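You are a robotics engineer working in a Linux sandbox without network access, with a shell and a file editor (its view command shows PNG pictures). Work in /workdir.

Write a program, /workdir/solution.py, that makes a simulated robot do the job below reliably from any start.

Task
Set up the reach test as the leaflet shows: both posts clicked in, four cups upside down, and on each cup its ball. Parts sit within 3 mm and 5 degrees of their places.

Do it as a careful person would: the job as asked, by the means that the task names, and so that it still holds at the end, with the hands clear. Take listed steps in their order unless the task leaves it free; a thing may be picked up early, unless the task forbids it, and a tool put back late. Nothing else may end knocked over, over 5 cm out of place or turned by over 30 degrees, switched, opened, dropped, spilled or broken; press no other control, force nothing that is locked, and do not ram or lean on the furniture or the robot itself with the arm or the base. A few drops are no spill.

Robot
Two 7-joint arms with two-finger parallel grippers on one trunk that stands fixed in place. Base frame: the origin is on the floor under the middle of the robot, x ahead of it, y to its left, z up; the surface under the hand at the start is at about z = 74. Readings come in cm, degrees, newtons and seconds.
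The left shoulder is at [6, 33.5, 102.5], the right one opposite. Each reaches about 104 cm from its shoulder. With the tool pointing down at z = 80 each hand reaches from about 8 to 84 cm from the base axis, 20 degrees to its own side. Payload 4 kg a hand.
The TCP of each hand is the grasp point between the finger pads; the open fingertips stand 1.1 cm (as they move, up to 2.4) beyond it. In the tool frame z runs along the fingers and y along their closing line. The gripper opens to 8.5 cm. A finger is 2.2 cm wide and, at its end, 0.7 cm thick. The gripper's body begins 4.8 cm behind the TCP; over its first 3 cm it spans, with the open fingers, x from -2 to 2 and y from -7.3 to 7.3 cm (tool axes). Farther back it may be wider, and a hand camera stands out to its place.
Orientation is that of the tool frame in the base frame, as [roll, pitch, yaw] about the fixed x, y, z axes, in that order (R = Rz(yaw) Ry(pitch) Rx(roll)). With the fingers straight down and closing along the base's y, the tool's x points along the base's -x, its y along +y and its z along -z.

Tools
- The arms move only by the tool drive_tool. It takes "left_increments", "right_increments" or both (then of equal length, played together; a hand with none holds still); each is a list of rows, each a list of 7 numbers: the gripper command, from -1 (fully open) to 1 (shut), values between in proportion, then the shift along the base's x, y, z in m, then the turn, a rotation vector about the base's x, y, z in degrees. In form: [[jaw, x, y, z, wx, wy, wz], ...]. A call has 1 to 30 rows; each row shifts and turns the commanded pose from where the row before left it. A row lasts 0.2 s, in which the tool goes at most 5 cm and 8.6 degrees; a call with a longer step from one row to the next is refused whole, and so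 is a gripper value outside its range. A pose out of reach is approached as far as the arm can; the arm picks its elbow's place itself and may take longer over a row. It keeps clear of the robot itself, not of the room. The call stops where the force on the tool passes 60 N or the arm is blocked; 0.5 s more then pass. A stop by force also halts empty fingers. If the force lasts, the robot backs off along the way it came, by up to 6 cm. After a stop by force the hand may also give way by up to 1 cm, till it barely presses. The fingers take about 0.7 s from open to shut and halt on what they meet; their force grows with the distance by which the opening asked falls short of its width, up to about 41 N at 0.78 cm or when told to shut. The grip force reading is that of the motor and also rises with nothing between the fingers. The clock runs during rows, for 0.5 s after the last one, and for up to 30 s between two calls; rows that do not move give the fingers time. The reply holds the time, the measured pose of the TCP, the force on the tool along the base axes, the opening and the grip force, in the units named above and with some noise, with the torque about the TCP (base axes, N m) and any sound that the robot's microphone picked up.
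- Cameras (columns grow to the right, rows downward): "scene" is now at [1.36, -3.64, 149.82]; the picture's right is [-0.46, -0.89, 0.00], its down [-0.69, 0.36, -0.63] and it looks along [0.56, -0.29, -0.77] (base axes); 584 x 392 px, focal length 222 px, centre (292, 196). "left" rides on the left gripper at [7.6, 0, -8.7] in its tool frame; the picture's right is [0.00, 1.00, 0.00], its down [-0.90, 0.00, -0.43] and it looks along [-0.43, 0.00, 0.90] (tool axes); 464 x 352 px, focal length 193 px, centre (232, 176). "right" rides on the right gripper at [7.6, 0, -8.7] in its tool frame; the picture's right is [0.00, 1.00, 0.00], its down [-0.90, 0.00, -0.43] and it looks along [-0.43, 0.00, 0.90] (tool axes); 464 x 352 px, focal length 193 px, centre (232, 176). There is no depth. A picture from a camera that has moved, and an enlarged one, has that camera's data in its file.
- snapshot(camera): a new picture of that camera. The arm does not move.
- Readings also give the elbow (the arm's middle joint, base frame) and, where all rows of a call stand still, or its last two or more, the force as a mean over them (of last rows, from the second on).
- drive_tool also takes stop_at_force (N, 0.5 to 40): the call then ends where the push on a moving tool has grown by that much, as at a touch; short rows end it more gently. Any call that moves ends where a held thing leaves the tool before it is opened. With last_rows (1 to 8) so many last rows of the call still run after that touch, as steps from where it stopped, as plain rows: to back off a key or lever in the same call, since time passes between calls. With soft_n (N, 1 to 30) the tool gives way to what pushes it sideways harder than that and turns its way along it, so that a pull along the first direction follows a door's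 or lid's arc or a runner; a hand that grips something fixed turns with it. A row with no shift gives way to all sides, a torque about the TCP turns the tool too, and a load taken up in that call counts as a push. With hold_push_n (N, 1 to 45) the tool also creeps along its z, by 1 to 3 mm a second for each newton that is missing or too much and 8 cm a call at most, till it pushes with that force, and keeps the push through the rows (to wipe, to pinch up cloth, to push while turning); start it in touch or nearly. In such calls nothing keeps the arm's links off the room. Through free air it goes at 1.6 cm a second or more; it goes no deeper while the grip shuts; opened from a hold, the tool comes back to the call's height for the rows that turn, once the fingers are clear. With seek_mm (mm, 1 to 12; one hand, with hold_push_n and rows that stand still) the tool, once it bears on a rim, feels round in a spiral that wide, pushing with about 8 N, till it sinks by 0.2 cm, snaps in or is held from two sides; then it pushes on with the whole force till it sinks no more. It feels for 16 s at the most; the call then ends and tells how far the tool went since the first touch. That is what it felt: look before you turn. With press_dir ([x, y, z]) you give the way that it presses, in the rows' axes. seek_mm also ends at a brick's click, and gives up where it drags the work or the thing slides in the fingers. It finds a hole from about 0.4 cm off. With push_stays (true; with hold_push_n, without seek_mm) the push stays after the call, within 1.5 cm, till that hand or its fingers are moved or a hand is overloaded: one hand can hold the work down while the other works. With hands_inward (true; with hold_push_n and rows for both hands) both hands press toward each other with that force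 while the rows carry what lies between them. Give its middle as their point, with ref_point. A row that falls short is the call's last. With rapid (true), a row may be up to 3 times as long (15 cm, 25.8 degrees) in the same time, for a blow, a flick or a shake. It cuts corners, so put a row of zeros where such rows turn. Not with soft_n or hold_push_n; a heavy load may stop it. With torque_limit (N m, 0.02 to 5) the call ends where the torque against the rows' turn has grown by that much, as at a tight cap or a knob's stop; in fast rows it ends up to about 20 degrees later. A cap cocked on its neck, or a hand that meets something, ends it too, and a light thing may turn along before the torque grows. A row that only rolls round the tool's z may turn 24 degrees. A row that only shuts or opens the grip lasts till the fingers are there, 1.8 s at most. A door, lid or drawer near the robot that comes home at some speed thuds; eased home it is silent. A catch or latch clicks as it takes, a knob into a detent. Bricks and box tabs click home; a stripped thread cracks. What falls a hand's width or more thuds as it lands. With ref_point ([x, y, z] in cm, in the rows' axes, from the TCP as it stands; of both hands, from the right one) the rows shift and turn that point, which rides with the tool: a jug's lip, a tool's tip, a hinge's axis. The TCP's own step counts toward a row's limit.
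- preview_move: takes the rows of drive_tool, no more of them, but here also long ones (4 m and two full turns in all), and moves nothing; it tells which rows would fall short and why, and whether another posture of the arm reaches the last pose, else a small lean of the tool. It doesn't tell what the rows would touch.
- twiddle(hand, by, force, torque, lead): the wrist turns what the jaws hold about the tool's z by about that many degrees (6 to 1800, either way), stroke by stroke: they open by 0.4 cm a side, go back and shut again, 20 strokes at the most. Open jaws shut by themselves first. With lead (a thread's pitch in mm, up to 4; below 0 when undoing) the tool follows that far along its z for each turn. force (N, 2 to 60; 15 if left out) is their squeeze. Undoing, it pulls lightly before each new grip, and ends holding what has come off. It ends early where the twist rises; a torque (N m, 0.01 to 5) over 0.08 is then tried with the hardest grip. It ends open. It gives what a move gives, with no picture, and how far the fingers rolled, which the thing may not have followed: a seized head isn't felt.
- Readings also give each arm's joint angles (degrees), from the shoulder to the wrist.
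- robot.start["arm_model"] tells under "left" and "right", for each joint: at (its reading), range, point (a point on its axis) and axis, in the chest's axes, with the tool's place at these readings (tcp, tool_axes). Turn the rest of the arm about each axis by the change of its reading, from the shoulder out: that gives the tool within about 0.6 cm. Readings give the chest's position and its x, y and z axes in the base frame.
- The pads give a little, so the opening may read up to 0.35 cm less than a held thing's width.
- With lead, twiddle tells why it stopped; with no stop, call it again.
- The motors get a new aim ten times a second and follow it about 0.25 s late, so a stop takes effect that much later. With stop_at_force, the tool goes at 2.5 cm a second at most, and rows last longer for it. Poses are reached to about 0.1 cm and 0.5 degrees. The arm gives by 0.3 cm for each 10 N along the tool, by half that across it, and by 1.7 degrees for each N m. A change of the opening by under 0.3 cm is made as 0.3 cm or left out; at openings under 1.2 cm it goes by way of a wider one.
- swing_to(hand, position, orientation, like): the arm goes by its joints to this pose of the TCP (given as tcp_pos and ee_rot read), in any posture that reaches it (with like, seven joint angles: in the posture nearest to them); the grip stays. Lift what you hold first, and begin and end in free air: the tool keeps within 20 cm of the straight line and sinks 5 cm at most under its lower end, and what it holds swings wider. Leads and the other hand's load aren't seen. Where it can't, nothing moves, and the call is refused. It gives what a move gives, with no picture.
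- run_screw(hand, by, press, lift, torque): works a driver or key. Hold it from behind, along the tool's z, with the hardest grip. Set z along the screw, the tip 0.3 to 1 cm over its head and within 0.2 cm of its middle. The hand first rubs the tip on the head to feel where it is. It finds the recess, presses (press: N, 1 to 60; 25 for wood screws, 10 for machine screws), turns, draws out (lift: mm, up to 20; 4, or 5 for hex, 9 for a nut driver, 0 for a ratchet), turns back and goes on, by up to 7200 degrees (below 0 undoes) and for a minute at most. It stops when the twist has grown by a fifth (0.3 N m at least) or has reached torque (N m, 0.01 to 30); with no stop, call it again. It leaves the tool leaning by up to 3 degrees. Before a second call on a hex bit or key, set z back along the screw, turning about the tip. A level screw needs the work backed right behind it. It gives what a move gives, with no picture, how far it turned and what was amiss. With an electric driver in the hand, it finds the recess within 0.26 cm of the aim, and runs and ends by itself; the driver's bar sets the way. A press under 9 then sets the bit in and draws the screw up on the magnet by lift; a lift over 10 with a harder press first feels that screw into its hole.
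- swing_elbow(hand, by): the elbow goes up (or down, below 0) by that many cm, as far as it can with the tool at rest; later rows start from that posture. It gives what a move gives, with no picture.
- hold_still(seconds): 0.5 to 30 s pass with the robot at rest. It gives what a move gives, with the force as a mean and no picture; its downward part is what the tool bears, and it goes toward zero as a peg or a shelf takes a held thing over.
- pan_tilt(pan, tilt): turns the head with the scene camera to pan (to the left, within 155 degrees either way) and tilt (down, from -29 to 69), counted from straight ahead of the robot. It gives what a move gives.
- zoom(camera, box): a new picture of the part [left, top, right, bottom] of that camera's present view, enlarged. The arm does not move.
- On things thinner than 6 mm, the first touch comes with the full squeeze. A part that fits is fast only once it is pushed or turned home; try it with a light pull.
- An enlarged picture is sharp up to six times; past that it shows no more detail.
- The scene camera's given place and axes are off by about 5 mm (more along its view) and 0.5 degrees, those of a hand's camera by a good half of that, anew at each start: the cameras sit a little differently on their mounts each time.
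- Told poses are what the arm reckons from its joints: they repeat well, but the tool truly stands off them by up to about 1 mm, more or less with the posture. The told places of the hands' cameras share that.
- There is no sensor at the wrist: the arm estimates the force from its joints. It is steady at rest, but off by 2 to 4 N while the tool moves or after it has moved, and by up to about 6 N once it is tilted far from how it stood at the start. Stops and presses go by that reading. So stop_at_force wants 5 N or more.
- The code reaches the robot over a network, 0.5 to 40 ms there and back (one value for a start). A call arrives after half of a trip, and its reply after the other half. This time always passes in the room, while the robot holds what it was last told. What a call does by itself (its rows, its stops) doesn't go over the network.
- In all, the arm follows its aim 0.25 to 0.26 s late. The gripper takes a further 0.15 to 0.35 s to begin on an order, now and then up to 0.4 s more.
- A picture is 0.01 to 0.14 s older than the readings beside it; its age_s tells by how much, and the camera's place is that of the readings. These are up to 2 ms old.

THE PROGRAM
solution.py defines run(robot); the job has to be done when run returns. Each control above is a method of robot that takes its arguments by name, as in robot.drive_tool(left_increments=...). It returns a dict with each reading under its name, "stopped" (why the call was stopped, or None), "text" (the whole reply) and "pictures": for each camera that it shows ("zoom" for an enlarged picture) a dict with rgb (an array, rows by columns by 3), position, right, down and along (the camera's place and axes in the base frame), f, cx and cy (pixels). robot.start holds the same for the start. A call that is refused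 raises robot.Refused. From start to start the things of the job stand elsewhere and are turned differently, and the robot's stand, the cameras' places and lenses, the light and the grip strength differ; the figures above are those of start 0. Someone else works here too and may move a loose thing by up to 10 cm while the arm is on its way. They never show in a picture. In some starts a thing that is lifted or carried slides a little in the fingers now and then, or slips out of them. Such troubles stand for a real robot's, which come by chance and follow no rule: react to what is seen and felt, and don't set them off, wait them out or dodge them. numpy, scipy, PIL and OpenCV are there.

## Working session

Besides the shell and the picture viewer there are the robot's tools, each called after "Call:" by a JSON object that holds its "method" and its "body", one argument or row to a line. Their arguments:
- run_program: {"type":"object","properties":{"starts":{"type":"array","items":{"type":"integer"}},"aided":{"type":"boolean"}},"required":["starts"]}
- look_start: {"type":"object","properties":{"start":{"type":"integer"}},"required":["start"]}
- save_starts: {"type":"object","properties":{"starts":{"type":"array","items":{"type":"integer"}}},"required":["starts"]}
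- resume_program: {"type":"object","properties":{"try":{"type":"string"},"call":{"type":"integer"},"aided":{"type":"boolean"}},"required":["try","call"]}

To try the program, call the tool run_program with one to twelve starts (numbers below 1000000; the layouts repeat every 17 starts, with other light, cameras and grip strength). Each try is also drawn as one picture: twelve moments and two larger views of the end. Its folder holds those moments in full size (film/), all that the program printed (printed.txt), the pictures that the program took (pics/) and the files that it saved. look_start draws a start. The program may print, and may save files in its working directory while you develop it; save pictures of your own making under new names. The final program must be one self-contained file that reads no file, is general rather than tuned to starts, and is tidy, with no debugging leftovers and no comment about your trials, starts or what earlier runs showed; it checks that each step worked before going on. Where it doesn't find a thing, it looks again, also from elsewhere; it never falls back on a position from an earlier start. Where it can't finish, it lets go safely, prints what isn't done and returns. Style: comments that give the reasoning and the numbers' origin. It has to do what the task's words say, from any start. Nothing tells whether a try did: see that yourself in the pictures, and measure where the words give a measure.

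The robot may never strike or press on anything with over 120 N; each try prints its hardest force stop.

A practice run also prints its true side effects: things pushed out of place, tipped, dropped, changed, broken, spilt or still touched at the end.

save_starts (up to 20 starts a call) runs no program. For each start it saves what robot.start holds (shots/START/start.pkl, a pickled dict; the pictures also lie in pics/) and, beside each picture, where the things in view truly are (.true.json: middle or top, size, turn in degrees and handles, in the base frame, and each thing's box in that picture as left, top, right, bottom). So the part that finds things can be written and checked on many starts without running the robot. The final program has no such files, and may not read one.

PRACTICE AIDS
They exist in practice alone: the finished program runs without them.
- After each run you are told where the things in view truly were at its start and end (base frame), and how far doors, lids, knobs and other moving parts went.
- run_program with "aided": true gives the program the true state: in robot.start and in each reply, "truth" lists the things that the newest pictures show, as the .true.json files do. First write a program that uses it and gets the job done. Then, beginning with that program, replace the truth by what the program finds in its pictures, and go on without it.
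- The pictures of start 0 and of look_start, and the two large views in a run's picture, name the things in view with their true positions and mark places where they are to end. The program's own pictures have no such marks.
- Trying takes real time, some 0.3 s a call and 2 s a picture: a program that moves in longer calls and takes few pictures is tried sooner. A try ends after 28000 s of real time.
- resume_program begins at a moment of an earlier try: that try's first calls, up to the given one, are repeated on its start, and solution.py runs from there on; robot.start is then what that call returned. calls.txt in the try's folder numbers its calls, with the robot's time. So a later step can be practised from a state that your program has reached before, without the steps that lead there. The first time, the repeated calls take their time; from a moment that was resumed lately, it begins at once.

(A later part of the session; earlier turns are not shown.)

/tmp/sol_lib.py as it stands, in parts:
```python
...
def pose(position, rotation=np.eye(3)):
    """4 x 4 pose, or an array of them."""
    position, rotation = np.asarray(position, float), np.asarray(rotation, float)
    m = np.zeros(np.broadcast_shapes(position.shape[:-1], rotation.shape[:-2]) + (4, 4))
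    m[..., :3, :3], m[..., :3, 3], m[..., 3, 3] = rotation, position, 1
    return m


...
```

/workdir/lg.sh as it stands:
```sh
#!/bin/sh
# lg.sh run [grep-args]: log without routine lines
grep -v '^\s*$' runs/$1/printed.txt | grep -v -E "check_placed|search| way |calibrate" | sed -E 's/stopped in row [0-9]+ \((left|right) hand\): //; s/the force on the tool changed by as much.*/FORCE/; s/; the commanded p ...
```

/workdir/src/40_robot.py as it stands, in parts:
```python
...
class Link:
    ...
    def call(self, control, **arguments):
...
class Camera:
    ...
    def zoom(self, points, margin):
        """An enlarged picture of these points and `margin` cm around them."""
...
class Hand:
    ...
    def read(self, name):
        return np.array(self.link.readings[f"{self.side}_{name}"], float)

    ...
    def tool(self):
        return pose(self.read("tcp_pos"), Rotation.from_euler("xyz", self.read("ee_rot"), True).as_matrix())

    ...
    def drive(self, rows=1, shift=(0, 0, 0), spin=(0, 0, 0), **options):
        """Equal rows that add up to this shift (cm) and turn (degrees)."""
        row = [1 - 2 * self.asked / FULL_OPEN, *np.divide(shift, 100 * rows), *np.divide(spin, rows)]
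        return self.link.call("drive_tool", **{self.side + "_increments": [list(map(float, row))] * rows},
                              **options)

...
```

Call:
{"method": "run_program", "body": {
  "starts": [200,201,202,203,204,205]
}}

```text
start 200: the program ran to its end; ended at 650 s after 368 calls; force stops 0; side effects: none; picture: runs/041_start200/film.png
truly, at the start (base frame, cm): target cup middle [48.0, -5.1, 76.2], turned 60.0 degrees; target ball middle [58.0, -29.9, 76.0], turned 163.0 degrees; target cup middle [75.5, 8.7, 76.2], turned 111.0 degrees; target ball middle [47.1, -23.1, 76.0], turned -60.0 degrees; target cup middle [62.9, 3.7, 76.2], turned 95.0 degrees; target ball middle [77.8, -22.5, 76.0], turned -154.0 degrees; target cup middle [63.2, 11.9, 76.2], turned 103.0 degrees; target ball middle [49.0, -13.0, 76.0], turned -138.0 degrees; short post middle [74.0, -3.8, 76.6], turned -121.0 degrees; tall post middle [71.2, -22.1, 75.9], turned -76.0 degrees; ball holder middle [64.0, -35.5, 74.5], turned -90.0 degrees; gripper finger middle [54.1, 24.0, 75.8], turned -90.0 degrees; gripper finger middle [58.9, 24.0, 75.8], turned -90.0 degrees; finger stand middle [56.5, 24.5, 74.7], turned -90.0 degrees; joint pin middle [53.9, 33.5, 74.8], turned -90.0 degrees; joint pin middle [53.9, 38.5, 74.8], turned -90.0 degrees
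truly, at the end (base frame, cm): target cup middle [57.8, -8.2, 77.4], turned 81.0 degrees; target ball middle [57.8, -8.1, 81.6], turned -96.0 degrees; target cup middle [64.4, -13.4, 81.8], turned -123.0 degrees; target ball middle [64.4, -13.4, 86.0], turned -124.0 degrees; target cup middle [57.9, -18.7, 77.4], turned 89.0 degrees; target ball middle [57.8, -18.7, 81.6], turned 41.0 degrees; target cup middle [64.3, -23.7, 85.2], turned -38.0 degrees; target ball middle [64.3, -23.8, 89.4], turned 121.0 degrees; short post middle [64.4, -13.4, 77.8], turned 179.0 degrees; tall post middle [64.4, -23.8, 79.5], turned 89.0 degrees; gripper finger middle [54.1, 24.0, 75.8], turned -90.0 degrees; joint pin middle [53.9, 33.5, 74.8], turned -90.0 degrees; joint pin middle [53.9, 38.5, 74.8], turned -90.0 degrees; gripper finger middle [58.9, 24.0, 75.8], turned -90.0 degrees; small servo middle [53.0, 43.5, 75.2], turned -90.0 degrees; finger stand middle [56.5, 24.5, 74.7], turned -90.0 degrees
] grip 3.04 -> 3.45 F 10.5 (0.0)
[352 624s] way right [ 57.96 -18.68  88.68] roll -90 lean -0 sw 0 legs 4 (0.1)
[358 639s]   fit#101 measure_held yellow x=[-0.27  0.09  0.05 -0.23  0.35  0.05  0.07] sup=1.00 vis=0.71
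[358 639s]   fit#102 seat_offset purple x=[-0.    0.02  0.08] sup=0.96 vis=0.77
[361 642s]     drive_tool right z 82.79 F [0.2, -0.9, 0.9] stopped: None []
[362 642s]   fit#103 measure_held yellow x=[-0.04  0.    0.04 -0.02  0.25  0.24  0.01] sup=1.00 vis=0.73
[364 644s] way right [ 52.   -34.   113.96] roll -60 lean -0 sw 0 legs 2 (0.0)
[368 649s]   fit#104 check_placed yellow x=[ 0.   -0.09  0.   -0.02  0.01 -1.66] sup=1.00 vis=1.00
[368 649s]   fit#105 check_placed white x=[ 0.    0.    0.01  0.01 -0.01 -4.64] sup=1.00 vis=1.00
[368 649s]   fit#106 check_placed pink+red x=[-0.01  0.    0.01  0.   -0.01 -1.12] sup=0.94 vis=1.00
[368 649s]   fit#107 check_placed blue x=[-0.    0.    0.   -0.01  0.    0.31] sup=1.00 vis=0.92
The reach test is set up.
[368 649s] placed 10

start 201: the program ran to its end; ended at 742 s after 405 calls; force stops 0; side effects: none; picture: runs/041_start201/film.png
truly, at the start (base frame, cm): target cup middle [47.3, 6.3, 76.2], turned 110.0 degrees; target ball middle [60.1, -39.5, 76.0], turned 120.0 degrees; target cup middle [60.7, 15.2, 76.2], turned 92.0 degrees; target ball middle [35.3, -25.7, 76.0], turned 111.0 degrees; target cup middle [63.4, 4.8, 76.2], turned 84.0 degrees; target ball middle [72.1, -43.3, 76.0], turned -92.0 degrees; target cup middle [38.1, 9.9, 76.2], turned 66.0 degrees; target ball middle [70.6, -14.8, 76.0], turned 47.0 degrees; short post middle [70.9, -5.2, 76.6], turned -175.0 degrees; tall post middle [44.5, -2.3, 75.9], turned 166.0 degrees; gripper finger middle [49.1, 28.9, 75.8], turned -90.0 degrees; gripper finger middle [53.9, 28.9, 75.8], turned -90.0 degrees; finger stand middle [51.5, 29.5, 74.7], turned -90.0 degrees; joint pin middle [49.0, 38.5, 74.8], turned -90.0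 degrees; gripper palm middle [68.5, 27.6, 76.3], turned -90.0 degrees; ball holder middle [59.0, -30.5, 74.5], turned -90.0 degrees
truly, at the end (base frame, cm): target cup middle [52.7, -3.2, 77.4], turned 104.0 degrees; target ball middle [52.8, -3.2, 81.6], turned -4.0 degrees; target cup middle [59.4, -8.5, 81.8], turned 114.0 degrees; target ball middle [59.3, -8.4, 85.9], turned 168.0 degrees; target cup middle [52.9, -13.6, 77.4], turned 166.0 degrees; target ball middle [53.0, -13.6, 81.6], turned 78.0 degrees; target cup middle [59.3, -18.8, 85.2], turned -170.0 degrees; target ball middle [59.3, -18.7, 89.4], turned 152.0 degrees; short post middle [59.4, -8.4, 77.8], turned 90.0 degrees; tall post middle [59.4, -18.8, 79.5], turned 90.0 degrees; gripper finger middle [53.9, 28.9, 75.8], turned -90.0 degrees; gripper finger middle [49.1, 28.9, 75.8], turned -90.0 degrees; joint pin middle [49.0, 38.5, 74.8], turned -90.0 degrees; finger stand middle [51.5, 29.5, 74.7], turned -90.0 degrees; ball holder middle [59.0, -30.5, 74.5], turned -90.0 degrees; joint pin middle [49.0, 43.5, 74.8], turned -90.0 degrees
386 702s] grip 3.04 -> 3.4 F 12.9 (0.0)
[387 703s] way right [ 52.7  -13.67  88.68] roll 90 lean -0 sw 0 legs 4 (0.8)
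[393 720s]   fit#128 measure_held yellow x=[ 0.08  0.2   0.02 -0.28 -0.36 -0.21  0.19] sup=1.00 vis=0.71
[393 720s]   fit#129 seat_offset purple x=[-0.11 -0.07 -0.01] sup=0.84 vis=0.75
[395 722s]     drive_tool right z 82.63 F [-1.8, 0.8, 0.8] stopped: None []
[396 722s]   fit#130 measure_held yellow x=[ 0.1  -0.02 -0.08 -0.28  0.49  0.45  0.22] sup=1.00 vis=0.73
[398 725s] way right [ 52.   -34.   114.01] roll -60 lean -0 sw 0 legs 5 (0.9)
[405 741s]   fit#131 check_placed yellow x=[ 0.14 -0.03  0.01  0.01  0.01  2.1 ] sup=1.00 vis=1.00
[405 741s]   fit#132 check_placed white x=[0.   0.   0.   0.02 0.01 0.81] sup=1.00 vis=1.00
[405 741s]   fit#133 check_placed pink+red x=[-0.01  0.01  0.01  0.01  0.01 -0.01] sup=1.00 vis=1.00
[405 741s]   fit#134 check_placed blue x=[ 0.01  0.01 -0.   -0.01  0.01 -1.91] sup=1.00 vis=0.82
The reach test is set up.
[405 741s] placed 10

start 202: the program ran to its end; ended at 490 s after 300 calls; force stops 0; side effects: none; picture: runs/041_start202/film.png
truly, at the start (base frame, cm): target cup middle [57.6, -0.5, 76.2], turned 90.0 degrees; target ball middle [72.5, -26.8, 76.0], turned -150.0 degrees; target cup middle [66.9, 13.5, 76.2], turned 52.0 degrees; target ball middle [47.3, -24.8, 76.0], turned -111.0 degrees; target cup middle [71.0, 1.2, 76.2], turned 109.0 degrees; target ball middle [47.7, -45.7, 76.0], turned 46.0 degrees; target cup middle [53.1, 12.3, 76.2], turned 105.0 degrees; target ball middle [64.0, -46.4, 76.0], turned -32.0 degrees; short post middle [71.0, -17.7, 76.6], turned -8.0 degrees; tall post middle [49.3, -7.4, 75.9], turned 90.0 degrees; gripper finger middle [54.1, 23.9, 75.8], turned -90.0 degrees; gripper finger middle [58.9, 23.9, 75.8], turned -90.0 degrees; finger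 stand middle [56.5, 24.5, 74.7], turned -90.0 degrees; joint pin middle [54.0, 33.5, 74.8], turned -90.0 degrees; joint pin middle [54.0, 38.5, 74.8], turned -90.0 degrees; ball holder middle [64.0, -35.5, 74.5], turned -90.0 degrees
truly, at the end (base frame, cm): target cup middle [57.8, -8.1, 77.4], turned 83.0 degrees; target ball middle [57.9, -8.2, 81.6], turned 106.0 degrees; target cup middle [64.4, -13.5, 81.8], turned -60.0 degrees; target ball middle [64.4, -13.5, 86.0], turned 6.0 degrees; target cup middle [57.9, -18.7, 77.4], turned -179.0 degrees; target ball middle [57.9, -18.6, 81.6], turned 47.0 degrees; target cup middle [64.4, -23.9, 85.2], turned -43.0 degrees; target ball middle [64.5, -23.8, 89.4], turned -3.0 degrees; short post middle [64.4, -13.4, 77.8], turned -1.0 degrees; tall post middle [64.4, -23.8, 79.5], turned -180.0 degrees; gripper finger middle [54.1, 23.9, 75.8], turned -90.0 degrees; joint pin middle [54.0, 33.5, 74.8], turned -90.0 degrees; joint pin middle [54.0, 38.5, 74.8], turned -90.0 degrees; gripper finger middle [58.9, 23.9, 75.8], turned -90.0 degrees; small servo middle [53.0, 43.5, 75.2], turned -90.0 degrees; finger stand middle [56.5, 24.5, 74.7], turned -90.0 degrees
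[285 472s] grip 3.04 -> 3.41 F 12.6 (0.0)
[287 474s] way right [ 57.88 -18.68  88.67] roll -90 lean -0 sw 0 legs 2 (0.0)
[291 480s]   fit#90 measure_held yellow x=[-0.02  0.11  0.06 -0.1  -0.51 -0.26  0.06] sup=1.00 vis=0.68
[291 480s]   fit#91 seat_offset purple x=[0.06 0.01 0.06] sup=0.94 vis=0.71
[293 482s]     drive_tool right z 82.74 F [-0.2, -0.6, 0.1] stopped: None []
[294 482s]   fit#92 measure_held yellow x=[-0.03 -0.   -0.03 -0.35  0.45  0.02  0.05] sup=1.00 vis=0.70
[296 485s] way right [ 52.   -34.   113.93] roll -60 lean -0 sw 0 legs 2 (0.5)
[300 490s]   fit#93 check_placed yellow x=[ 0.02  0.01  0.02  0.01 -0.01  1.35] sup=1.00 vis=1.00
[300 490s]   fit#94 check_placed white x=[-0.    0.    0.    0.02 -0.    0.04] sup=1.00 vis=1.00
[300 490s]   fit#95 check_placed pink+red x=[-0.01  0.    0.01  0.01  0.01 -1.89] sup=1.00 vis=1.00
[300 490s]   fit#96 check_placed blue x=[-0.   -0.    0.   -0.   -0.    1.36] sup=1.00 vis=0.92
The reach test is set up.
[300 490s] placed 10

start 203: the program ran to its end; ended at 778 s after 424 calls; force stops 0; side effects: none; picture: runs/041_start203/film.png
truly, at the start (base frame, cm): target cup middle [50.5, 7.2, 76.2], turned 85.0 degrees; target ball middle [38.5, -25.2, 76.0], turned -95.0 degrees; target cup middle [73.0, 14.1, 76.2], turned 84.0 degrees; target ball middle [57.1, -23.8, 76.0], turned -74.0 degrees; target cup middle [62.5, 9.2, 76.2], turned 120.0 degrees; target ball middle [68.1, -12.2, 76.0], turned -45.0 degrees; target cup middle [41.8, 8.3, 76.2], turned 62.0 degrees; target ball middle [42.5, -39.9, 76.0], turned 94.0 degrees; short post middle [70.9, -2.7, 76.6], turned -132.0 degrees; tall post middle [45.5, -3.1, 75.9], turned -114.0 degrees; gripper finger middle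 [49.1, 29.0, 75.8], turned -90.0 degrees; gripper finger middle [53.9, 29.0, 75.8], turned -90.0 degrees; ball holder middle [59.0, -30.5, 74.5], turned -90.0 degrees; finger stand middle [51.5, 29.5, 74.7], turned -90.0 degrees; joint pin middle [48.9, 38.5, 74.8], turned -90.0 degrees; gripper palm middle [68.5, 27.7, 76.3], turned -90.0 degrees
truly, at the end (base frame, cm): target cup middle [52.7, -3.1, 77.4], turned 102.0 degrees; target ball middle [52.8, -3.2, 81.6], turned -148.0 degrees; target cup middle [59.3, -8.4, 81.8], turned 55.0 degrees; target ball middle [59.4, -8.4, 86.0], turned -95.0 degrees; target cup middle [52.9, -13.5, 77.4], turned -160.0 degrees; target ball middle [52.8, -13.6, 81.6], turned 20.0 degrees; target cup middle [59.4, -18.8, 85.2], turned 173.0 degrees; target ball middle [59.3, -18.8, 89.4], turned 90.0 degrees; short post middle [59.4, -8.4, 77.8], turned 180.0 degrees; tall post middle [59.4, -18.8, 79.5], turned 89.0 degrees; gripper finger middle [53.9, 29.0, 75.8], turned -90.0 degrees; gripper finger middle [49.1, 29.0, 75.8], turned -90.0 degrees; joint pin middle [48.9, 38.5, 74.8], turned -90.0 degrees; finger stand middle [51.5, 29.5, 74.7], turned -90.0 degrees; ball holder middle [59.0, -30.5, 74.5], turned -90.0 degrees; joint pin middle [48.9, 43.5, 74.8], turned -90.0 degrees
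8 758s] grip 3.04 -> 3.44 F 10.1 (0.0)
[409 759s] way right [ 52.81 -13.71  88.71] roll -90 lean -0 sw 0 legs 3 (0.0)
[414 767s]   fit#113 measure_held yellow x=[-0.01  0.1  -0.03  0.14 -1.36 -0.21  0.03] sup=1.00 vis=0.66
[414 767s]   fit#114 seat_offset purple x=[ 0.06 -0.02  0.11] sup=0.92 vis=0.73
[417 770s]     drive_tool right z 82.75 F [1.1, -0.1, 0.2] stopped: None []
[418 770s]   fit#115 measure_held yellow x=[ 0.02 -0.07  0.01 -0.25  0.94  0.14 -0.  ] sup=1.00 vis=0.69
[420 772s] way right [ 52. -34. 114.] roll -60 lean -0 sw 0 legs 2 (0.3)
[424 777s]   fit#116 check_placed yellow x=[-0.02  0.06  0.01  0.01 -0.    0.83] sup=1.00 vis=1.00
[424 777s]   fit#117 check_placed white x=[-0.01  0.    0.02  0.    0.01 -2.32] sup=1.00 vis=1.00
[424 777s]   fit#118 check_placed pink+red x=[-0.    0.    0.    0.01  0.01 -0.4 ] sup=1.00 vis=1.00
[424 777s]   fit#119 check_placed blue x=[ 0.    0.   -0.   -0.    0.    2.05] sup=1.00 vis=0.84
The reach test is set up.
[424 777s] placed 10

start 204: the program ran to its end; ended at 554 s after 305 calls; force stops 0; side effects: none; picture: runs/041_start204/film.png
truly, at the start (base frame, cm): target cup middle [47.7, 6.0, 76.2], turned 93.0 degrees; target ball middle [38.7, -18.4, 76.0], turned -66.0 degrees; target cup middle [68.5, 3.7, 76.2], turned 121.0 degrees; target ball middle [69.6, -24.4, 76.0], turned 69.0 degrees; target cup middle [60.4, 5.0, 76.2], turned 103.0 degrees; target ball middle [54.4, -23.8, 76.0], turned -176.0 degrees; target cup middle [36.0, 1.9, 76.2], turned 92.0 degrees; target ball middle [64.5, -40.6, 76.0], turned 0.0 degrees; short post middle [37.4, -7.3, 76.6], turned 106.0 degrees; tall post middle [67.0, -14.5, 75.9], turned 140.0 degrees; gripper finger middle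 [49.1, 29.0, 75.8], turned -90.0 degrees; gripper finger middle [53.9, 29.0, 75.8], turned -90.0 degrees; finger stand middle [51.5, 29.5, 74.7], turned -90.0 degrees; joint pin middle [48.9, 38.5, 74.8], turned -90.0 degrees; gripper palm middle [68.5, 27.7, 76.3], turned -90.0 degrees; joint pin middle [48.9, 43.5, 74.8], turned -90.0 degrees
truly, at the end (base frame, cm): target cup middle [52.9, -3.1, 77.4], turned 95.0 degrees; target ball middle [52.9, -3.0, 81.6], turned 135.0 degrees; target cup middle [59.4, -8.4, 81.8], turned 38.0 degrees; target ball middle [59.4, -8.4, 86.0], turned -177.0 degrees; target cup middle [52.9, -13.6, 77.4], turned -177.0 degrees; target ball middle [52.9, -13.6, 81.6], turned -175.0 degrees; target cup middle [59.3, -18.7, 85.2], turned -134.0 degrees; target ball middle [59.3, -18.7, 89.4], turned -96.0 degrees; short post middle [59.4, -8.4, 77.8], turned -90.0 degrees; tall post middle [59.4, -18.8, 79.5], turned 89.0 degrees; gripper finger middle [53.9, 29.0, 75.8], turned -90.0 degrees; gripper finger middle [49.1, 29.0, 75.8], turned -90.0 degrees; joint pin middle [48.9, 38.5, 74.8], turned -90.0 degrees; finger stand middle [51.5, 29.5, 74.7], turned -90.0 degrees; ball holder middle [59.0, -30.5, 74.5], turned -90.0 degrees; joint pin middle [48.9, 43.5, 74.8], turned -90.0 degrees
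[287 524s] grip 3.04 -> 3.4 F 12.4 (0.0)
[288 525s] way right [ 52.99 -13.54  88.79] roll 90 lean -0 sw 0 legs 3 (0.5)
[293 532s]   fit#79 measure_held yellow x=[-0.06 -0.14  0.14  0.41 -0.02  0.29  0.15] sup=1.00 vis=0.69
[293 532s]   fit#80 seat_offset purple x=[ 0.06 -0.05 -0.  ] sup=0.82 vis=0.73
[295 535s]     drive_tool right z 82.93 F [1.6, -0.2, 0.8] stopped: None []
[296 535s]   fit#81 measure_held yellow x=[ 0.11  0.02 -0.11 -0.15  1.21 -0.29  0.17] sup=1.00 vis=0.70
[298 537s] way right [ 52.   -34.   114.01] roll -60 lean -0 sw 0 legs 5 (1.0)
[305 554s]   fit#82 check_placed yellow x=[ 0.05 -0.07  0.02 -0.01 -0.   -1.34] sup=1.00 vis=1.00
[305 554s]   fit#83 check_placed white x=[-0.01 -0.    0.01  0.01  0.01 -2.82] sup=1.00 vis=1.00
[305 554s]   fit#84 check_placed pink+red x=[-0.01  0.    0.01  0.01  0.   -1.35] sup=0.96 vis=1.00
[305 554s]   fit#85 check_placed blue x=[-0.   -0.    0.   -0.01 -0.    1.57] sup=1.00 vis=0.86
The reach test is set up.
[305 554s] placed 10

start 205: the program ran to its end; ended at 197 s after 86 calls; force stops 0; side effects: none; picture: runs/041_start205/film.png
truly, at the start (base frame, cm): target cup middle [53.4, -0.3, 76.2], turned 87.0 degrees; target ball middle [46.9, -28.7, 76.0], turned -156.0 degrees; target cup middle [74.3, 4.6, 76.2], turned 65.0 degrees; target ball middle [46.4, -9.9, 76.0], turned -173.0 degrees; target cup middle [61.1, 4.5, 76.2], turned 90.0 degrees; target ball middle [70.8, -44.2, 76.0], turned 80.0 degrees; target cup middle [63.3, 14.6, 76.2], turned 112.0 degrees; target ball middle [36.6, -31.2, 76.0], turned 83.0 degrees; short post middle [73.9, -4.0, 76.6], turned -145.0 degrees; tall post middle [69.7, -27.5, 75.9], turned -145.0 degrees; gripper finger middle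 [54.1, 24.0, 75.8], turned -90.0 degrees; gripper finger middle [58.9, 24.0, 75.8], turned -90.0 degrees; finger stand middle [56.5, 24.5, 74.7], turned -90.0 degrees; joint pin middle [53.9, 33.5, 74.8], turned -90.0 degrees; joint pin middle [53.9, 38.5, 74.8], turned -90.0 degrees; small servo middle [53.0, 43.5, 75.2], turned -90.0 degrees
truly, at the end (base frame, cm): target cup middle [53.4, -0.3, 76.2], turned 87.0 degrees; target ball middle [46.9, -28.7, 76.0], turned -156.0 degrees; target cup middle [74.3, 4.6, 76.2], turned 65.0 degrees; target ball middle [46.4, -9.9, 76.0], turned -173.0 degrees; target cup middle [61.1, 4.5, 76.2], turned 90.0 degrees; target ball middle [70.8, -44.2, 76.0], turned 80.0 degrees; target cup middle [63.3, 14.6, 76.2], turned 112.0 degrees; target ball middle [36.6, -31.2, 76.0], turned 83.0 degrees; short post middle [73.9, -4.0, 76.6], turned -146.0 degrees; tall post middle [76.4, -7.5, 75.9], turned -63.0 degrees; gripper finger middle [54.1, 24.0, 75.8], turned -90.0 degrees; joint pin middle [53.9, 33.5, 74.8], turned -90.0 degrees; joint pin middle [53.9, 38.5, 74.8], turned -90.0 degrees; gripper finger middle [58.9, 24.0, 75.8], turned -90.0 degrees; small servo middle [53.0, 43.5, 75.2], turned -90.0 degrees; finger stand middle [56.5, 24.5, 74.7], turned -90.0 degrees
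seated=True cost inf  (1.0)
[82 163s] best_shove cost inf  (0.9)
Tall post: there is no room to grasp it or to push it free.
[83 163s] choose tall post at [73.52 -8.81 76.81] tilt 77 seated=True cost inf  (1.0)
[83 163s] best_shove cost inf  (0.8)
Tall post: there is no room to grasp it or to push it free.
[84 163s] choose tall post at [73.52 -8.81 76.81] tilt 77 seated=True cost inf  (1.1)
[84 163s] best_shove cost inf  (0.8)
Tall post: there is no room to grasp it or to push it free.
[85 163s] choose tall post at [73.52 -8.81 76.81] tilt 77 seated=True cost inf  (1.1)
[85 163s] best_shove cost inf  (0.9)
Tall post: there is no room to grasp it or to push it free.
[86 163s] choose tall post at [73.52 -8.81 76.81] tilt 77 seated=True cost inf  (1.0)
[86 163s] best_shove cost inf  (0.8)
Tall post: there is no room to grasp it or to push it free.
Not done: tall post, short post, yellow cup, black cup, red cup, purple cup, blue ball, pink ball, white ball, yellow ball
[86 163s] placed 0
```

```bash
cd /workdir; cat > tr.sh <<'EOF'
#!/bin/sh
# tr.sh RUNPREFIX: troubles and non-routine events only
for d in runs/$1*; do echo "== $d"; grep -v '^\s*$' $d/printed.txt | grep -E "^[A-Z]|missing|seated=False|best_shove|aside to|Error|cost (1[5-9]|[2-9][0-9]|inf)" | sed -E 's/stopped in row [0-9]+ \((left|right) hand\): //; s/the force on the tool changed by as much.*/FORCE/; s/; the commanded pose.*//; s/ +/ /g' | cut -c1-150 | uniq | head -${2:-14}; done
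EOF
chmod +x tr.sh; ./tr.sh 041; ./lg.sh 041_start205 | head -20
```

```text
== runs/041_start200
[28 53s] choose tall post at [ 70.46 -19.04 76.61] tilt 77 seated=True cost inf (0.9)
[28 53s] best_shove cost 16.5 right [ 67.5 -26.99 77.95] roll -15 lean 45 push [2.59 9.66 0. ] (1.3)
[39 88s] choose tall post at [ 73.44 -16.39 76.62] tilt 77 seated=False cost 9.4 right [ 73.41 -16.65 77.11] roll 85 lean 28 sw 0 (0.9)
[53 116s] carry aside to [39.35 6. 76.62] tilt 77 [39.62 6.01 83.1 ] roll 180 lean 29 (0.1)
Yellow cup: it isn't seen in the hand.
[146 276s] carry aside to [32. 6. 77.16] tilt 0 [32.73 4.76 84.03] roll 120 lean 48 (1.1)
The reach test is set up.
== runs/041_start201
[27 51s] choose tall post at [47.56 -3.11 76.65] tilt 77 seated=False cost 10.8 right [42.85 -1.96 76.47] roll -14 lean 43 sw -15 (1.0)
[36 76s] carry aside to [35.97 -8.32 76.67] tilt 102 [39.9 -6. 84.62] roll -150 lean 18 (0.0)
Blue ball: the fingers closed to 3.2 cm.
Blue ball: the right hand ended 0.1 cm short (the held thing left the tool
Blue ball: the fingers closed to 3.4 cm.
The white ball isn't seen in its place.
Yellow ball: the fingers closed to 3.3 cm.
The white ball isn't seen in its place.
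The reach test is set up.
== runs/041_start202
The reach test is set up.
== runs/041_start203
[27 52s] choose tall post at [46.75 -0.25 76.65] tilt 77 seated=True cost inf (1.0)
[27 52s] best_shove cost 7.7 right [47.76 2.33 78.16] roll -30 lean 30 push [-4. -6.93 -0. ] (3.7)
Yellow cup: the left arm's swing was stopped: stopped (left hand): the held thing left the tool
[105 200s] choose yellow cup at [75.16 -2.6 75.3 ] tilt 180 seated=False cost 19.7 right [73.92 -2.55 76.74] roll -2 lean 45 sw -15 (6.7)
Yellow cup: it isn't between the fingers.
[119 230s] choose yellow cup at [75.14 -2.61 75.3 ] tilt 180 seated=False cost 19.7 left [73.9 -2.58 76.74] roll -1 lean 45 sw 15 (5.4)
[134 260s] carry aside to [ 33.9 -14.17 75.92] tilt 127 [ 34.25 -13.97 83.7 ] roll 62 lean -8 (0.9)
[142 270s] choose yellow cup at [ 34.38 -12.39 75.79] tilt 102 seated=False cost 12.8 left [ 34.1 -12.89 76.91] roll -119 lean -27 sw 30 (6.1)
[157 311s] carry aside to [ 34. -14. 77.92] tilt 25 [ 34.53 -13.12 84.64] roll -120 lean 51 (0.2)
Red cup: the left arm's swing was stopped: stopped (left hand): the held thing left the tool
[228 436s] choose red cup at [56.17 12.92 75.79] tilt 102 seated=False cost 14.1 left [56. 13.63 77.5 ] roll -77 lean 18 sw -15 (6.7)
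[241 470s] carry aside to [41.83 4.1 75.79] tilt 102 [42.5 3.8 83.43] roll 150 lean 17 (0.1)
[308 587s] choose blue ball at [ 57.19 -23.91 76. ] tilt 0 seated=True cost 15.3 right [ 57.26 -24.47 76.98] roll 97 lean 30 sw 0 (7.4)
The white ball isn't seen in its place.
== runs/041_start204
[27 52s] choose tall post at [ 69.7 -16.59 76.68] tilt 77 seated=False cost 8.9 right [ 69.5 -16.43 77.16] roll -40 lean 28 sw 0 (1.1)
[38 83s] carry aside to [49.68 20.03 76.67] tilt 77 [49.79 19.78 83.17] roll 120 lean 29 (0.1)
The reach test is set up.
== runs/041_start205
[28 55s] choose tall post at [ 72.47 -25.6 76.79] tilt 77 seated=False cost 8.7 right [ 72.37 -25.67 77.33] roll 35 lean 13 sw 15 (1.1)
[42 95s] carry aside to [39.97 5.67 76.82] tilt 77 [40.11 5.73 83.24] roll -150 lean 13 (0.1)
Tall post: the left arm's swing was stopped: stopped (left hand): the held thing left the tool
Putting the tall post aside: the left hand ended 3.0 cm short (the held thing left the tool
[75 163s] choose tall post at [73.52 -8.81 76.81] tilt 77 seated=True cost inf (1.1)
[75 163s] best_shove cost inf (0.9)
Tall post: there is no room to grasp it or to push it free.
[76 163s] choose tall post at [73.52 -8.81 76.81] tilt 77 seated=True cost inf (1.2)
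[76 163s] best_shove cost inf (0.8)
Tall post: there is no room to grasp it or to push it free.
[77 163s] choose tall post at [73.52 -8.81 76.81] tilt 77 seated=True cost inf (1.1)
[77 163s] best_shove cost inf (0.9)
Tall post: there is no room to grasp it or to push it free.
[78 163s] choose tall post at [73.52 -8.81 76.81] tilt 77 seated=True cost inf (1.1)
[28 55s] choose tall post at [ 72.47 -25.6 76.79] tilt 77 seated=False cost 8.7 right [ 72.37 -25.67 77.33] roll 35 lean 13 sw 15 (1.1)
[29 64s] grip 6.98 -> 7.05 F 0.0 (0.0)
[34 80s] fit#3 follow blue x=[ 0.04 0.02 -0.03 0.08 -0.11 -0.03] sup=0.99 vis=1.00
[37 84s] fit#4 pick blue x=[ 0.02 -0.04 -0. -0.03 -0.1 -0. ] sup=0.96 vis=1.00
[38 85s] grip 0.00 -> 5.36 F 42.7 (0.0)
[42 95s] carry aside to [39.97 5.67 76.82] tilt 77 [40.11 5.73 83.24] roll -150 lean 13 (0.1)
[43 95s] fit#5 measure_held blue x=[ 0.23 -0.15 -0.04 0.43 -0.57 0.17 0. ] sup=0.98 vis=0.86
[46 99s] drive_tool right z 77.31 F [-1.7, -0.5, -1.3] stopped: None []
[52 111s] choose tall post at [40. 5.66 76.81] tilt 77 seated=True cost 5.0 left [39.86 5.58 77.34] roll -150 lean -17 sw 15 (0.1)
[58 128s] fit#6 follow blue x=[ 0.11 -0.23 0.1 -0.24 0.18 -0.09] sup=1.00 vis=1.00
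[61 132s] fit#7 pick blue x=[ 0.03 0.01 -0.03 -0.03 0.17 0.03] sup=0.94 vis=1.00
[62 134s] grip 0.00 -> 5.36 F 42.9 (0.0)
[67 145s] swing_to left z 89.27 F [-0.3, -3.4, 1.5] stopped: stopped (left hand): the held thing left the tool
Tall post: the left arm's swing was stopped: stopped (left hand): the held thing left the tool
[68 146s] drive_tool left z 89.27 F [-0.3, -3.3, 1.6] stopped: the held thing left the tool
Putting the tall post aside: the left hand ended 3.0 cm short (the held thing left the tool
[69 147s] grip 1.60 -> 1.6 F 0.0 (0.0)
[75 163s] choose tall post at [73.52 -8.81 76.81] tilt 77 seated=True cost inf (1.1)
[75 163s] best_shove cost inf (0.9)
Tall post: there is no room to grasp it or to push it free.
```

View /workdir/runs/041_start205/film.png

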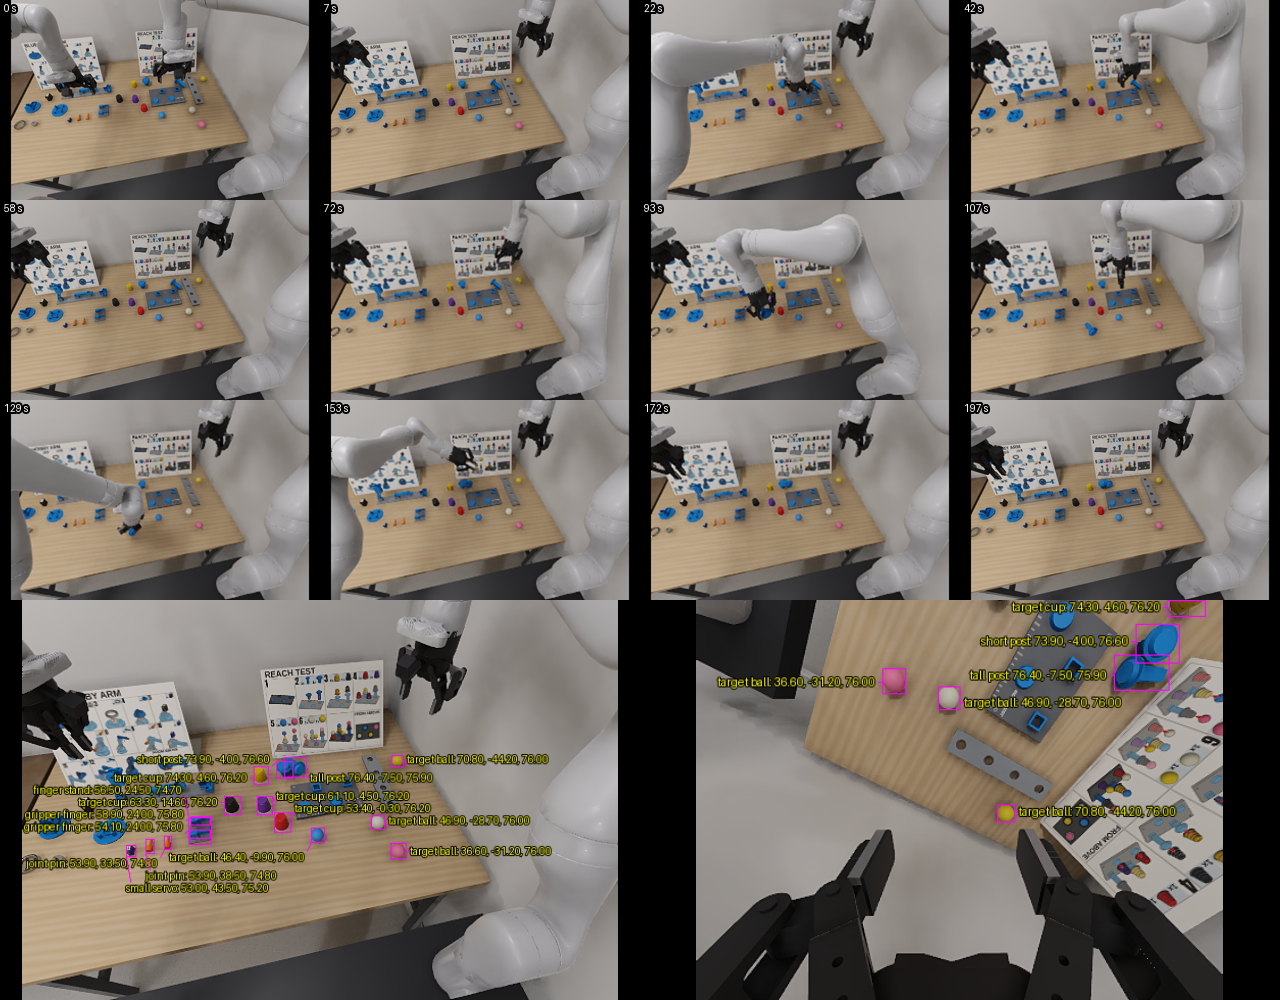

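```bash
cd /workdir; grep -v '^\s*$' runs/041_start201/printed.txt | awk '/choose blue ball/{f=1} f' | grep -v -E " way |check_placed (blue|pink|black|yellow|purple)" | sed -E 's/stopped in row [0-9]+ \((left|right) hand\): //; s/; the commanded pose.*//; s/ +/ /g; s/ \([0-9.]+\)$//' | cut -c1-140 | head -90
```

```text
[202 376s] choose blue ball at [ 35.15 -25.77 76. ] tilt 0 seated=True cost 5.0 right [ 35.47 -25.3 76.98] roll -124 lean 30 sw 0
[203 380s] grip 5.60 -> 5.75 F 0.1
[206 386s] fit#55 follow blue x=[ 0.03 0.01 -0.01 -0.07 -0.07 1.1 ] sup=1.00 vis=1.00
[209 390s] fit#56 pick blue x=[ 0.04 0. 0.02 -0.08 -0.03 0.4 ] sup=1.00 vis=1.00
[210 391s] grip 3.35 -> 3.23 F 27.4
Blue ball: the fingers closed to 3.2 cm.
[216 402s] choose blue ball at [ 35.18 -25.76 75.99] tilt 0 seated=True cost 5.3 right [ 35.47 -25.77 77.09] roll 177 lean 15 sw 0
[220 413s] fit#61 follow blue x=[-0.2 -0.05 -0.15 0.16 0.32 -2.38] sup=1.00 vis=1.00
[225 418s] fit#62 pick blue x=[ 0.04 0.01 0.06 0.05 0.09 -1.9 ] sup=0.99 vis=1.00
[226 420s] drive_tool right z 76.95 F [-1.1, 2.1, 0.3] stopped: the held thing left the tool
[226 420s] grip 3.35 -> 3.6 F 13.2
[227 422s] drive_tool right z 82.99 F [-1.0, 2.2, 0.3] stopped: the held thing left the tool
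Blue ball: the right hand ended 0.1 cm short (the held thing left the tool
[233 434s] choose blue ball at [ 35.24 -25.94 76. ] tilt 0 seated=True cost 5.3 right [ 35.33 -25.38 76.98] roll -99 lean 30 sw 0
[236 443s] fit#67 follow blue x=[ 0.05 -0.16 -0.21 -0.21 -0.25 1.26] sup=1.00 vis=1.00
[239 446s] fit#68 pick blue x=[ 0.05 0.06 0.13 -0.07 -0.04 0.32] sup=1.00 vis=1.00
[240 449s] drive_tool right z 76.77 F [-1.7, 1.7, 0.2] stopped: the held thing left the tool
[240 449s] grip 3.35 -> 3.4 F 30.5
Blue ball: the fingers closed to 3.4 cm.
[245 458s] choose blue ball at [ 35.29 -26.11 75.79] tilt 0 seated=True cost 5.2 right [ 35.39 -25.31 76.59] roll -98 lean 45 sw -15
[249 469s] fit#73 follow blue x=[ 0.04 -0. 0.05 -0.09 -0.02 -0.87] sup=1.00 vis=1.00
[252 472s] fit#74 pick blue x=[ 0.01 -0.01 0.08 0.11 0. 2.82] sup=1.00 vis=1.00
[253 474s] grip 3.35 -> 3.51 F 4.5
[254 475s] grip 3.04 -> 3.32 F 13.4
[258 482s] fit#75 measure_held blue x=[ 0.1 -0.07 -0.16 -0.59 -1.48 0.74 0.19] sup=1.00 vis=0.65
[258 482s] fit#76 seat_offset yellow x=[-0.08 0.06 0.04] sup=0.94 vis=1.00
[260 485s] drive_tool right z 86.95 F [-0.6, 1.5, 0.1] stopped: None []
[261 485s] fit#77 measure_held blue x=[-0. -0.03 -0.03 -0.32 -0.11 -0.17 0.18] sup=1.00 vis=0.68
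[266 490s] choose pink ball at [ 70.45 -14.77 75.99] tilt 0 seated=True cost 6.0 right [ 70.37 -15.05 77.09] roll 74 lean 15 sw 0
[273 508s] fit#82 follow pink+red x=[-0.12 -0.03 0.01 -0.02 0.02 -0.67] sup=1.00 vis=1.00
[277 513s] fit#83 pick pink+red x=[ 0.02 0.05 -0.02 -0.11 0.06 4.77] sup=1.00 vis=1.00
[278 514s] grip 3.35 -> 3.56 F 5.3
[279 515s] grip 3.04 -> 3.4 F 14.7
[284 524s] fit#84 measure_held pink+red x=[-0.2 0.25 0.07 0.08 0.85 -0.15 0.23] sup=1.00 vis=0.72
[284 524s] fit#85 seat_offset black x=[-0.14 -0.04 0.01] sup=0.60 vis=0.75
[286 527s] drive_tool right z 90.75 F [-1.1, 1.9, 0.6] stopped: None []
[287 527s] fit#86 measure_held pink+red x=[ 0.04 0.01 0.02 -0.08 0.35 -0.16 0.19] sup=1.00 vis=0.76
[293 538s] choose white ball at [ 60.06 -39.54 75.99] tilt 0 seated=True cost 5.5 right [ 60.06 -39.24 77.09] roll -90 lean 15 sw 15
[296 544s] fit#91 follow white x=[-0.1 0.11 0.03 -0.06 -0.04 0.1 ] sup=1.00 vis=1.00
[299 548s] fit#92 pick white x=[ 0.03 0. -0.04 -0.02 0.03 2.69] sup=0.97 vis=1.00
[300 549s] grip 3.35 -> 3.6 F 4.5
[301 551s] grip 3.04 -> 3.4 F 13.1
[308 566s] fit#93 measure_held white x=[ 0.02 0.25 0.03 0.23 0.77 -0.15 0.21] sup=0.91 vis=0.74
[308 566s] fit#94 seat_offset pink+red x=[-0.07 -0.1 0.03] sup=0.85 vis=0.72
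[310 568s] drive_tool right z 82.77 F [0.1, -0.4, 0.3] stopped: None []
[311 568s] fit#95 measure_held white x=[ 0.01 -0. 0.01 -0.2 -0.81 0.07 0.18] sup=0.97 vis=0.76
[317 581s] fit#96 check_placed white x=[-0.11 0.16 0. 0.02 0. -4.05] sup=1.00 vis=1.00
The white ball isn't seen in its place.
[317 581s] choose white ball at [52.53 -3.07 81.61] tilt 0 seated=True cost 8.5 right [52.53 -3.07 82.74] roll 116 lean 0 sw 0
[323 599s] fit#101 follow white x=[-0.07 -0.14 0.08 0.01 -0.09 0.49] sup=0.98 vis=1.00
[326 603s] fit#102 pick white x=[ 0. 0.05 -0.11 -0.02 -0.05 0.18] sup=0.93 vis=1.00
[327 604s] grip 3.35 -> 3.49 F 8.7
[328 606s] grip 3.04 -> 3.4 F 13.8
[332 611s] fit#103 measure_held white x=[-0.11 0.19 0.07 -0.21 0.26 -0.16 0.26] sup=0.92 vis=0.74
[332 611s] fit#104 seat_offset pink+red x=[-0.09 -0.12 0.04] sup=0.90 vis=0.73
[334 614s] drive_tool right z 82.81 F [-0.6, 0.4, 0.9] stopped: None []
[335 614s] fit#105 measure_held white x=[-0.01 -0.02 0.03 -0.06 -1.04 0.18 0.19] sup=0.99 vis=0.76
[341 626s] fit#106 check_placed white x=[-0.19 0.1 0.01 -0.01 0. 1.3 ] sup=1.00 vis=1.00
[341 626s] choose yellow ball at [ 71.91 -43.3 76.01] tilt 0 seated=True cost 5.8 right [ 71.81 -42.74 76.99] roll -79 lean 30 sw 0
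[344 632s] fit#110 follow yellow x=[ 0.06 0.05 -0.02 0.01 -0.16 -2.11] sup=1.00 vis=1.00
[347 635s] fit#111 pick yellow x=[ 0.05 -0.03 -0.06 -0.01 -0.02 0.12] sup=1.00 vis=1.00
[348 637s] grip 3.35 -> 3.28 F 28.6
Yellow ball: the fingers closed to 3.3 cm.
[353 643s] fit#112 check_placed white x=[-0.01 0. 0.01 0.02 0.01 -8.45] sup=1.00 vis=1.00
The white ball isn't seen in its place.
[353 643s] choose white ball at [52.43 -3.13 81.62] tilt 0 seated=True cost 8.5 right [52.43 -3.13 82.76] roll 158 lean 0 sw 0
[357 658s] fit#117 follow white x=[ 0.03 -0.14 0.06 -0.04 -0.16 1.33] sup=1.00 vis=1.00
[360 662s] fit#118 pick white x=[ 0. 0.01 -0.06 0.01 0.04 -0.39] sup=0.97 vis=1.00
[361 663s] grip 3.35 -> 3.56 F 6.0
[362 664s] grip 3.04 -> 3.4 F 14.5
[366 670s] fit#119 measure_held white x=[ 0.1 0.28 0.16 -0.06 0.09 -0.22 0.14] sup=1.00 vis=0.71
[366 670s] fit#120 seat_offset pink+red x=[-0.11 -0.06 0. ] sup=0.93 vis=0.72
[368 672s] drive_tool right z 82.9 F [-1.5, 0.1, 0.3] stopped: None []
[369 672s] fit#121 measure_held white x=[ 0.06 0.04 -0.03 0.53 3.59 0.17 0.16] sup=0.98 vis=0.76
[378 690s] fit#122 check_placed white x=[-0.02 0.01 0. -0.02 -0.01 -1.01] sup=1.00 vis=1.00
[378 690s] choose yellow ball at [ 71.98 -43.25 75.99] tilt 0 seated=True cost 6.3 right [ 71.89 -42.69 76.97] roll -81 lean 30 sw 0
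[381 696s] fit#126 follow yellow x=[-0.02 -0.04 -0.03 -0.13 -0.05 1.91] sup=1.00 vis=1.00
[384 699s] fit#127 pick yellow x=[ 0.05 -0.02 -0.01 0.01 -0.02 -0.22] sup=1.00 vis=1.00
[385 701s] grip 3.35 -> 3.56 F 5.5
[386 702s] grip 3.04 -> 3.4 F 12.9
[393 720s] fit#128 measure_held yellow x=[ 0.08 0.2 0.02 -0.28 -0.36 -0.21 0.19] sup=1.00 vis=0.71
[393 720s] fit#129 seat_offset purple x=[-0.11 -0.07 -0.01] sup=0.84 vis=0.75
[395 722s] drive_tool right z 82.63 F [-1.8, 0.8, 0.8] stopped: None []
[396 722s] fit#130 measure_held yellow x=[ 0.1 -0.02 -0.08 -0.28 0.49 0.45 0.22] sup=1.00 vis=0.73
[405 741s] fit#132 check_placed white x=[0. 0. 0. 0.02 0.01 0.81] sup=1.00 vis=1.00
The reach test is set up.
[405 741s] placed 10
```

```bash
cd /workdir; ls runs/041_start201/state*.pkl | tr '\n' ' '; cat > resume.txt <<'EOF'
041_start201/state202.pkl
h=job.hands[1]; R=job.link.robot; h.asked=5.6
def tr():
    r=R.zoom(camera='right',box=[132,150,332,302])
    c=[t for t in r['truth'] if 'ball' in t['name'] and 'holder' not in t['name']]
    if not c: return None
    t=min(c,key=lambda t:np.linalg.norm(np.array(t['centre'])-h.tool[:3,3]))
    return np.round((np.array(t['centre'])-h.tool[:3,3])@h.tool[:3,:3],2), t['centre']
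def st(m,r=None): print(m,f"{job.link.readings['time_s']:.1f}",np.round(h.tool[:3,3],2),h.read('force'),h.opening,h.read('grip_force'),tr(),'LEFT' if r and r['stopped'] else '')
st('start')
for k in range(3):
    h.asked=3.35; st('g',h.drive())
    st('h',job.link.call('hold_still',seconds=0.5))
    st('h',job.link.call('hold_still',seconds=1.0))
    h.asked=5.6; st('o',h.drive())
EOF
sed -n 205,212p runs/041_start201/calls.txt
```

```text
runs/041_start201/state106.pkl runs/041_start201/state131.pkl runs/041_start201/state154.pkl runs/041_start201/state177.pkl runs/041_start201/state202.pkl runs/041_start201/state216.pkl runs/041_start201/state233.pkl runs/041_start201/state245.pkl runs/041_start201/state266.pkl runs/041_start201/state27.pkl runs/041_start201/state293.pkl runs/041_start201/state317.pkl runs/041_start201/state341.pkl runs/041_start201/state353.pkl runs/041_start201/state378.pkl runs/041_start201/state405.pkl runs/041_start201/state44.pkl runs/041_start201/state6.pkl runs/041_start201/state73.pkl 205 386.2 s swing_to
206 386.2 s zoom
207 386.9 s drive_tool
208 389.8 s drive_tool
209 389.8 s zoom
210 391.2 s drive_tool
211 392.1 s drive_tool
212 395.0 s drive_tool
```

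Call:
{"method": "resume_program", "body": {
  "try": "041_start201",
  "call": 209,
  "aided": true
}}

```text
start 201: the program ran to its end; ended at 405 s after 26 calls; force stops 0; side effects: none; picture: runs/042_start201/film.png
truly, at the start (base frame, cm): target cup middle [47.3, 6.3, 76.2], turned 110.0 degrees; target ball middle [60.1, -39.5, 76.0], turned 120.0 degrees; target cup middle [60.7, 15.2, 76.2], turned 92.0 degrees; target ball middle [35.3, -25.7, 76.0], turned 111.0 degrees; target cup middle [63.4, 4.8, 76.2], turned 84.0 degrees; target ball middle [72.1, -43.3, 76.0], turned -92.0 degrees; target cup middle [38.1, 9.9, 76.2], turned 66.0 degrees; target ball middle [70.6, -14.8, 76.0], turned 47.0 degrees; short post middle [70.9, -5.2, 76.6], turned -175.0 degrees; tall post middle [44.5, -2.3, 75.9], turned 166.0 degrees; gripper finger middle [49.1, 28.9, 75.8], turned -90.0 degrees; gripper finger middle [53.9, 28.9, 75.8], turned -90.0 degrees; finger stand middle [51.5, 29.5, 74.7], turned -90.0 degrees; joint pin middle [49.0, 38.5, 74.8], turned -90.0 degrees; gripper palm middle [68.5, 27.6, 76.3], turned -90.0 degrees; ball holder middle [59.0, -30.5, 74.5], turned -90.0 degrees
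truly, at the end (base frame, cm): target cup middle [52.7, -3.1, 77.4], turned 104.0 degrees; target ball middle [60.1, -39.5, 76.0], turned 120.0 degrees; target cup middle [59.4, -8.5, 81.8], turned 114.0 degrees; target ball middle [35.2, -25.7, 75.9], turned 111.0 degrees; target cup middle [52.9, -13.6, 77.4], turned 166.0 degrees; target ball middle [72.1, -43.3, 76.0], turned -92.0 degrees; target cup middle [59.3, -18.8, 85.2], turned -170.0 degrees; target ball middle [70.6, -14.8, 76.0], turned 47.0 degrees; short post middle [59.4, -8.4, 77.8], turned 90.0 degrees; tall post middle [59.4, -18.8, 79.5], turned 90.0 degrees; ball holder middle [59.0, -30.5, 74.5], turned -90.0 degrees; gripper finger middle [53.9, 28.9, 75.8], turned -90.0 degrees; gripper finger middle [49.1, 28.9, 75.8], turned -90.0 degrees; joint pin middle [49.0, 38.5, 74.8], turned -90.0 degrees; finger stand middle [51.5, 29.5, 74.7], turned -90.0 degrees; joint pin middle [49.0, 43.5, 74.8], turned -90.0 degrees
, -25.7, 75.8]) 
o 395.5 [ 35.47 -25.3   77.  ] [-1.9  2.9  0.2] 5.6 0.1 (array([0.13, 0.01, 1.19]), [35.2, -25.7, 75.9]) 
g 396.6 [ 35.47 -25.3   77.  ] [-1.9  2.9  0.3] 3.51 4.4 (array([0.13, 0.01, 1.19]), [35.2, -25.7, 75.9]) 
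h 397.6 [ 35.47 -25.3   77.  ] [-1.8  2.8  0.2] 3.51 4.7 (array([0.13, 0.01, 1.19]), [35.2, -25.7, 75.9]) 
h 399.1 [ 35.47 -25.3   77.  ] [-1.9  2.9  0.2] 3.51 4.5 (array([0.13, 0.01, 1.19]), [35.2, -25.7, 75.9]) 
o 400.2 [ 35.47 -25.3   77.  ] [-1.7  2.8  0.2] 5.64 0.1 (array([0.13, 0.01, 1.19]), [35.2, -25.7, 75.9]) 
g 401.4 [ 35.47 -25.3   77.  ] [-1.8  2.9  0.2] 3.51 4.2 (array([0.13, 0.01, 1.19]), [35.2, -25.7, 75.9]) 
h 402.4 [ 35.47 -25.3   77.  ] [-1.7  2.9  0.3] 3.51 4.3 (array([0.13, 0.01, 1.19]), [35.2, -25.7, 75.9]) 
h 403.9 [ 35.47 -25.31  77.  ] [-1.7  2.8  0.2] 3.51 4.4 (array([0.14, 0.  , 1.19]), [35.2, -25.7, 75.9]) 
o 405.0 [ 35.47 -25.3   77.  ] [-1.7  2.8  0.2] 5.64 0.1 (array([0.13, 0.01, 1.19]), [35.2, -25.7, 75.9]) 
[215 405s] placed 6
```

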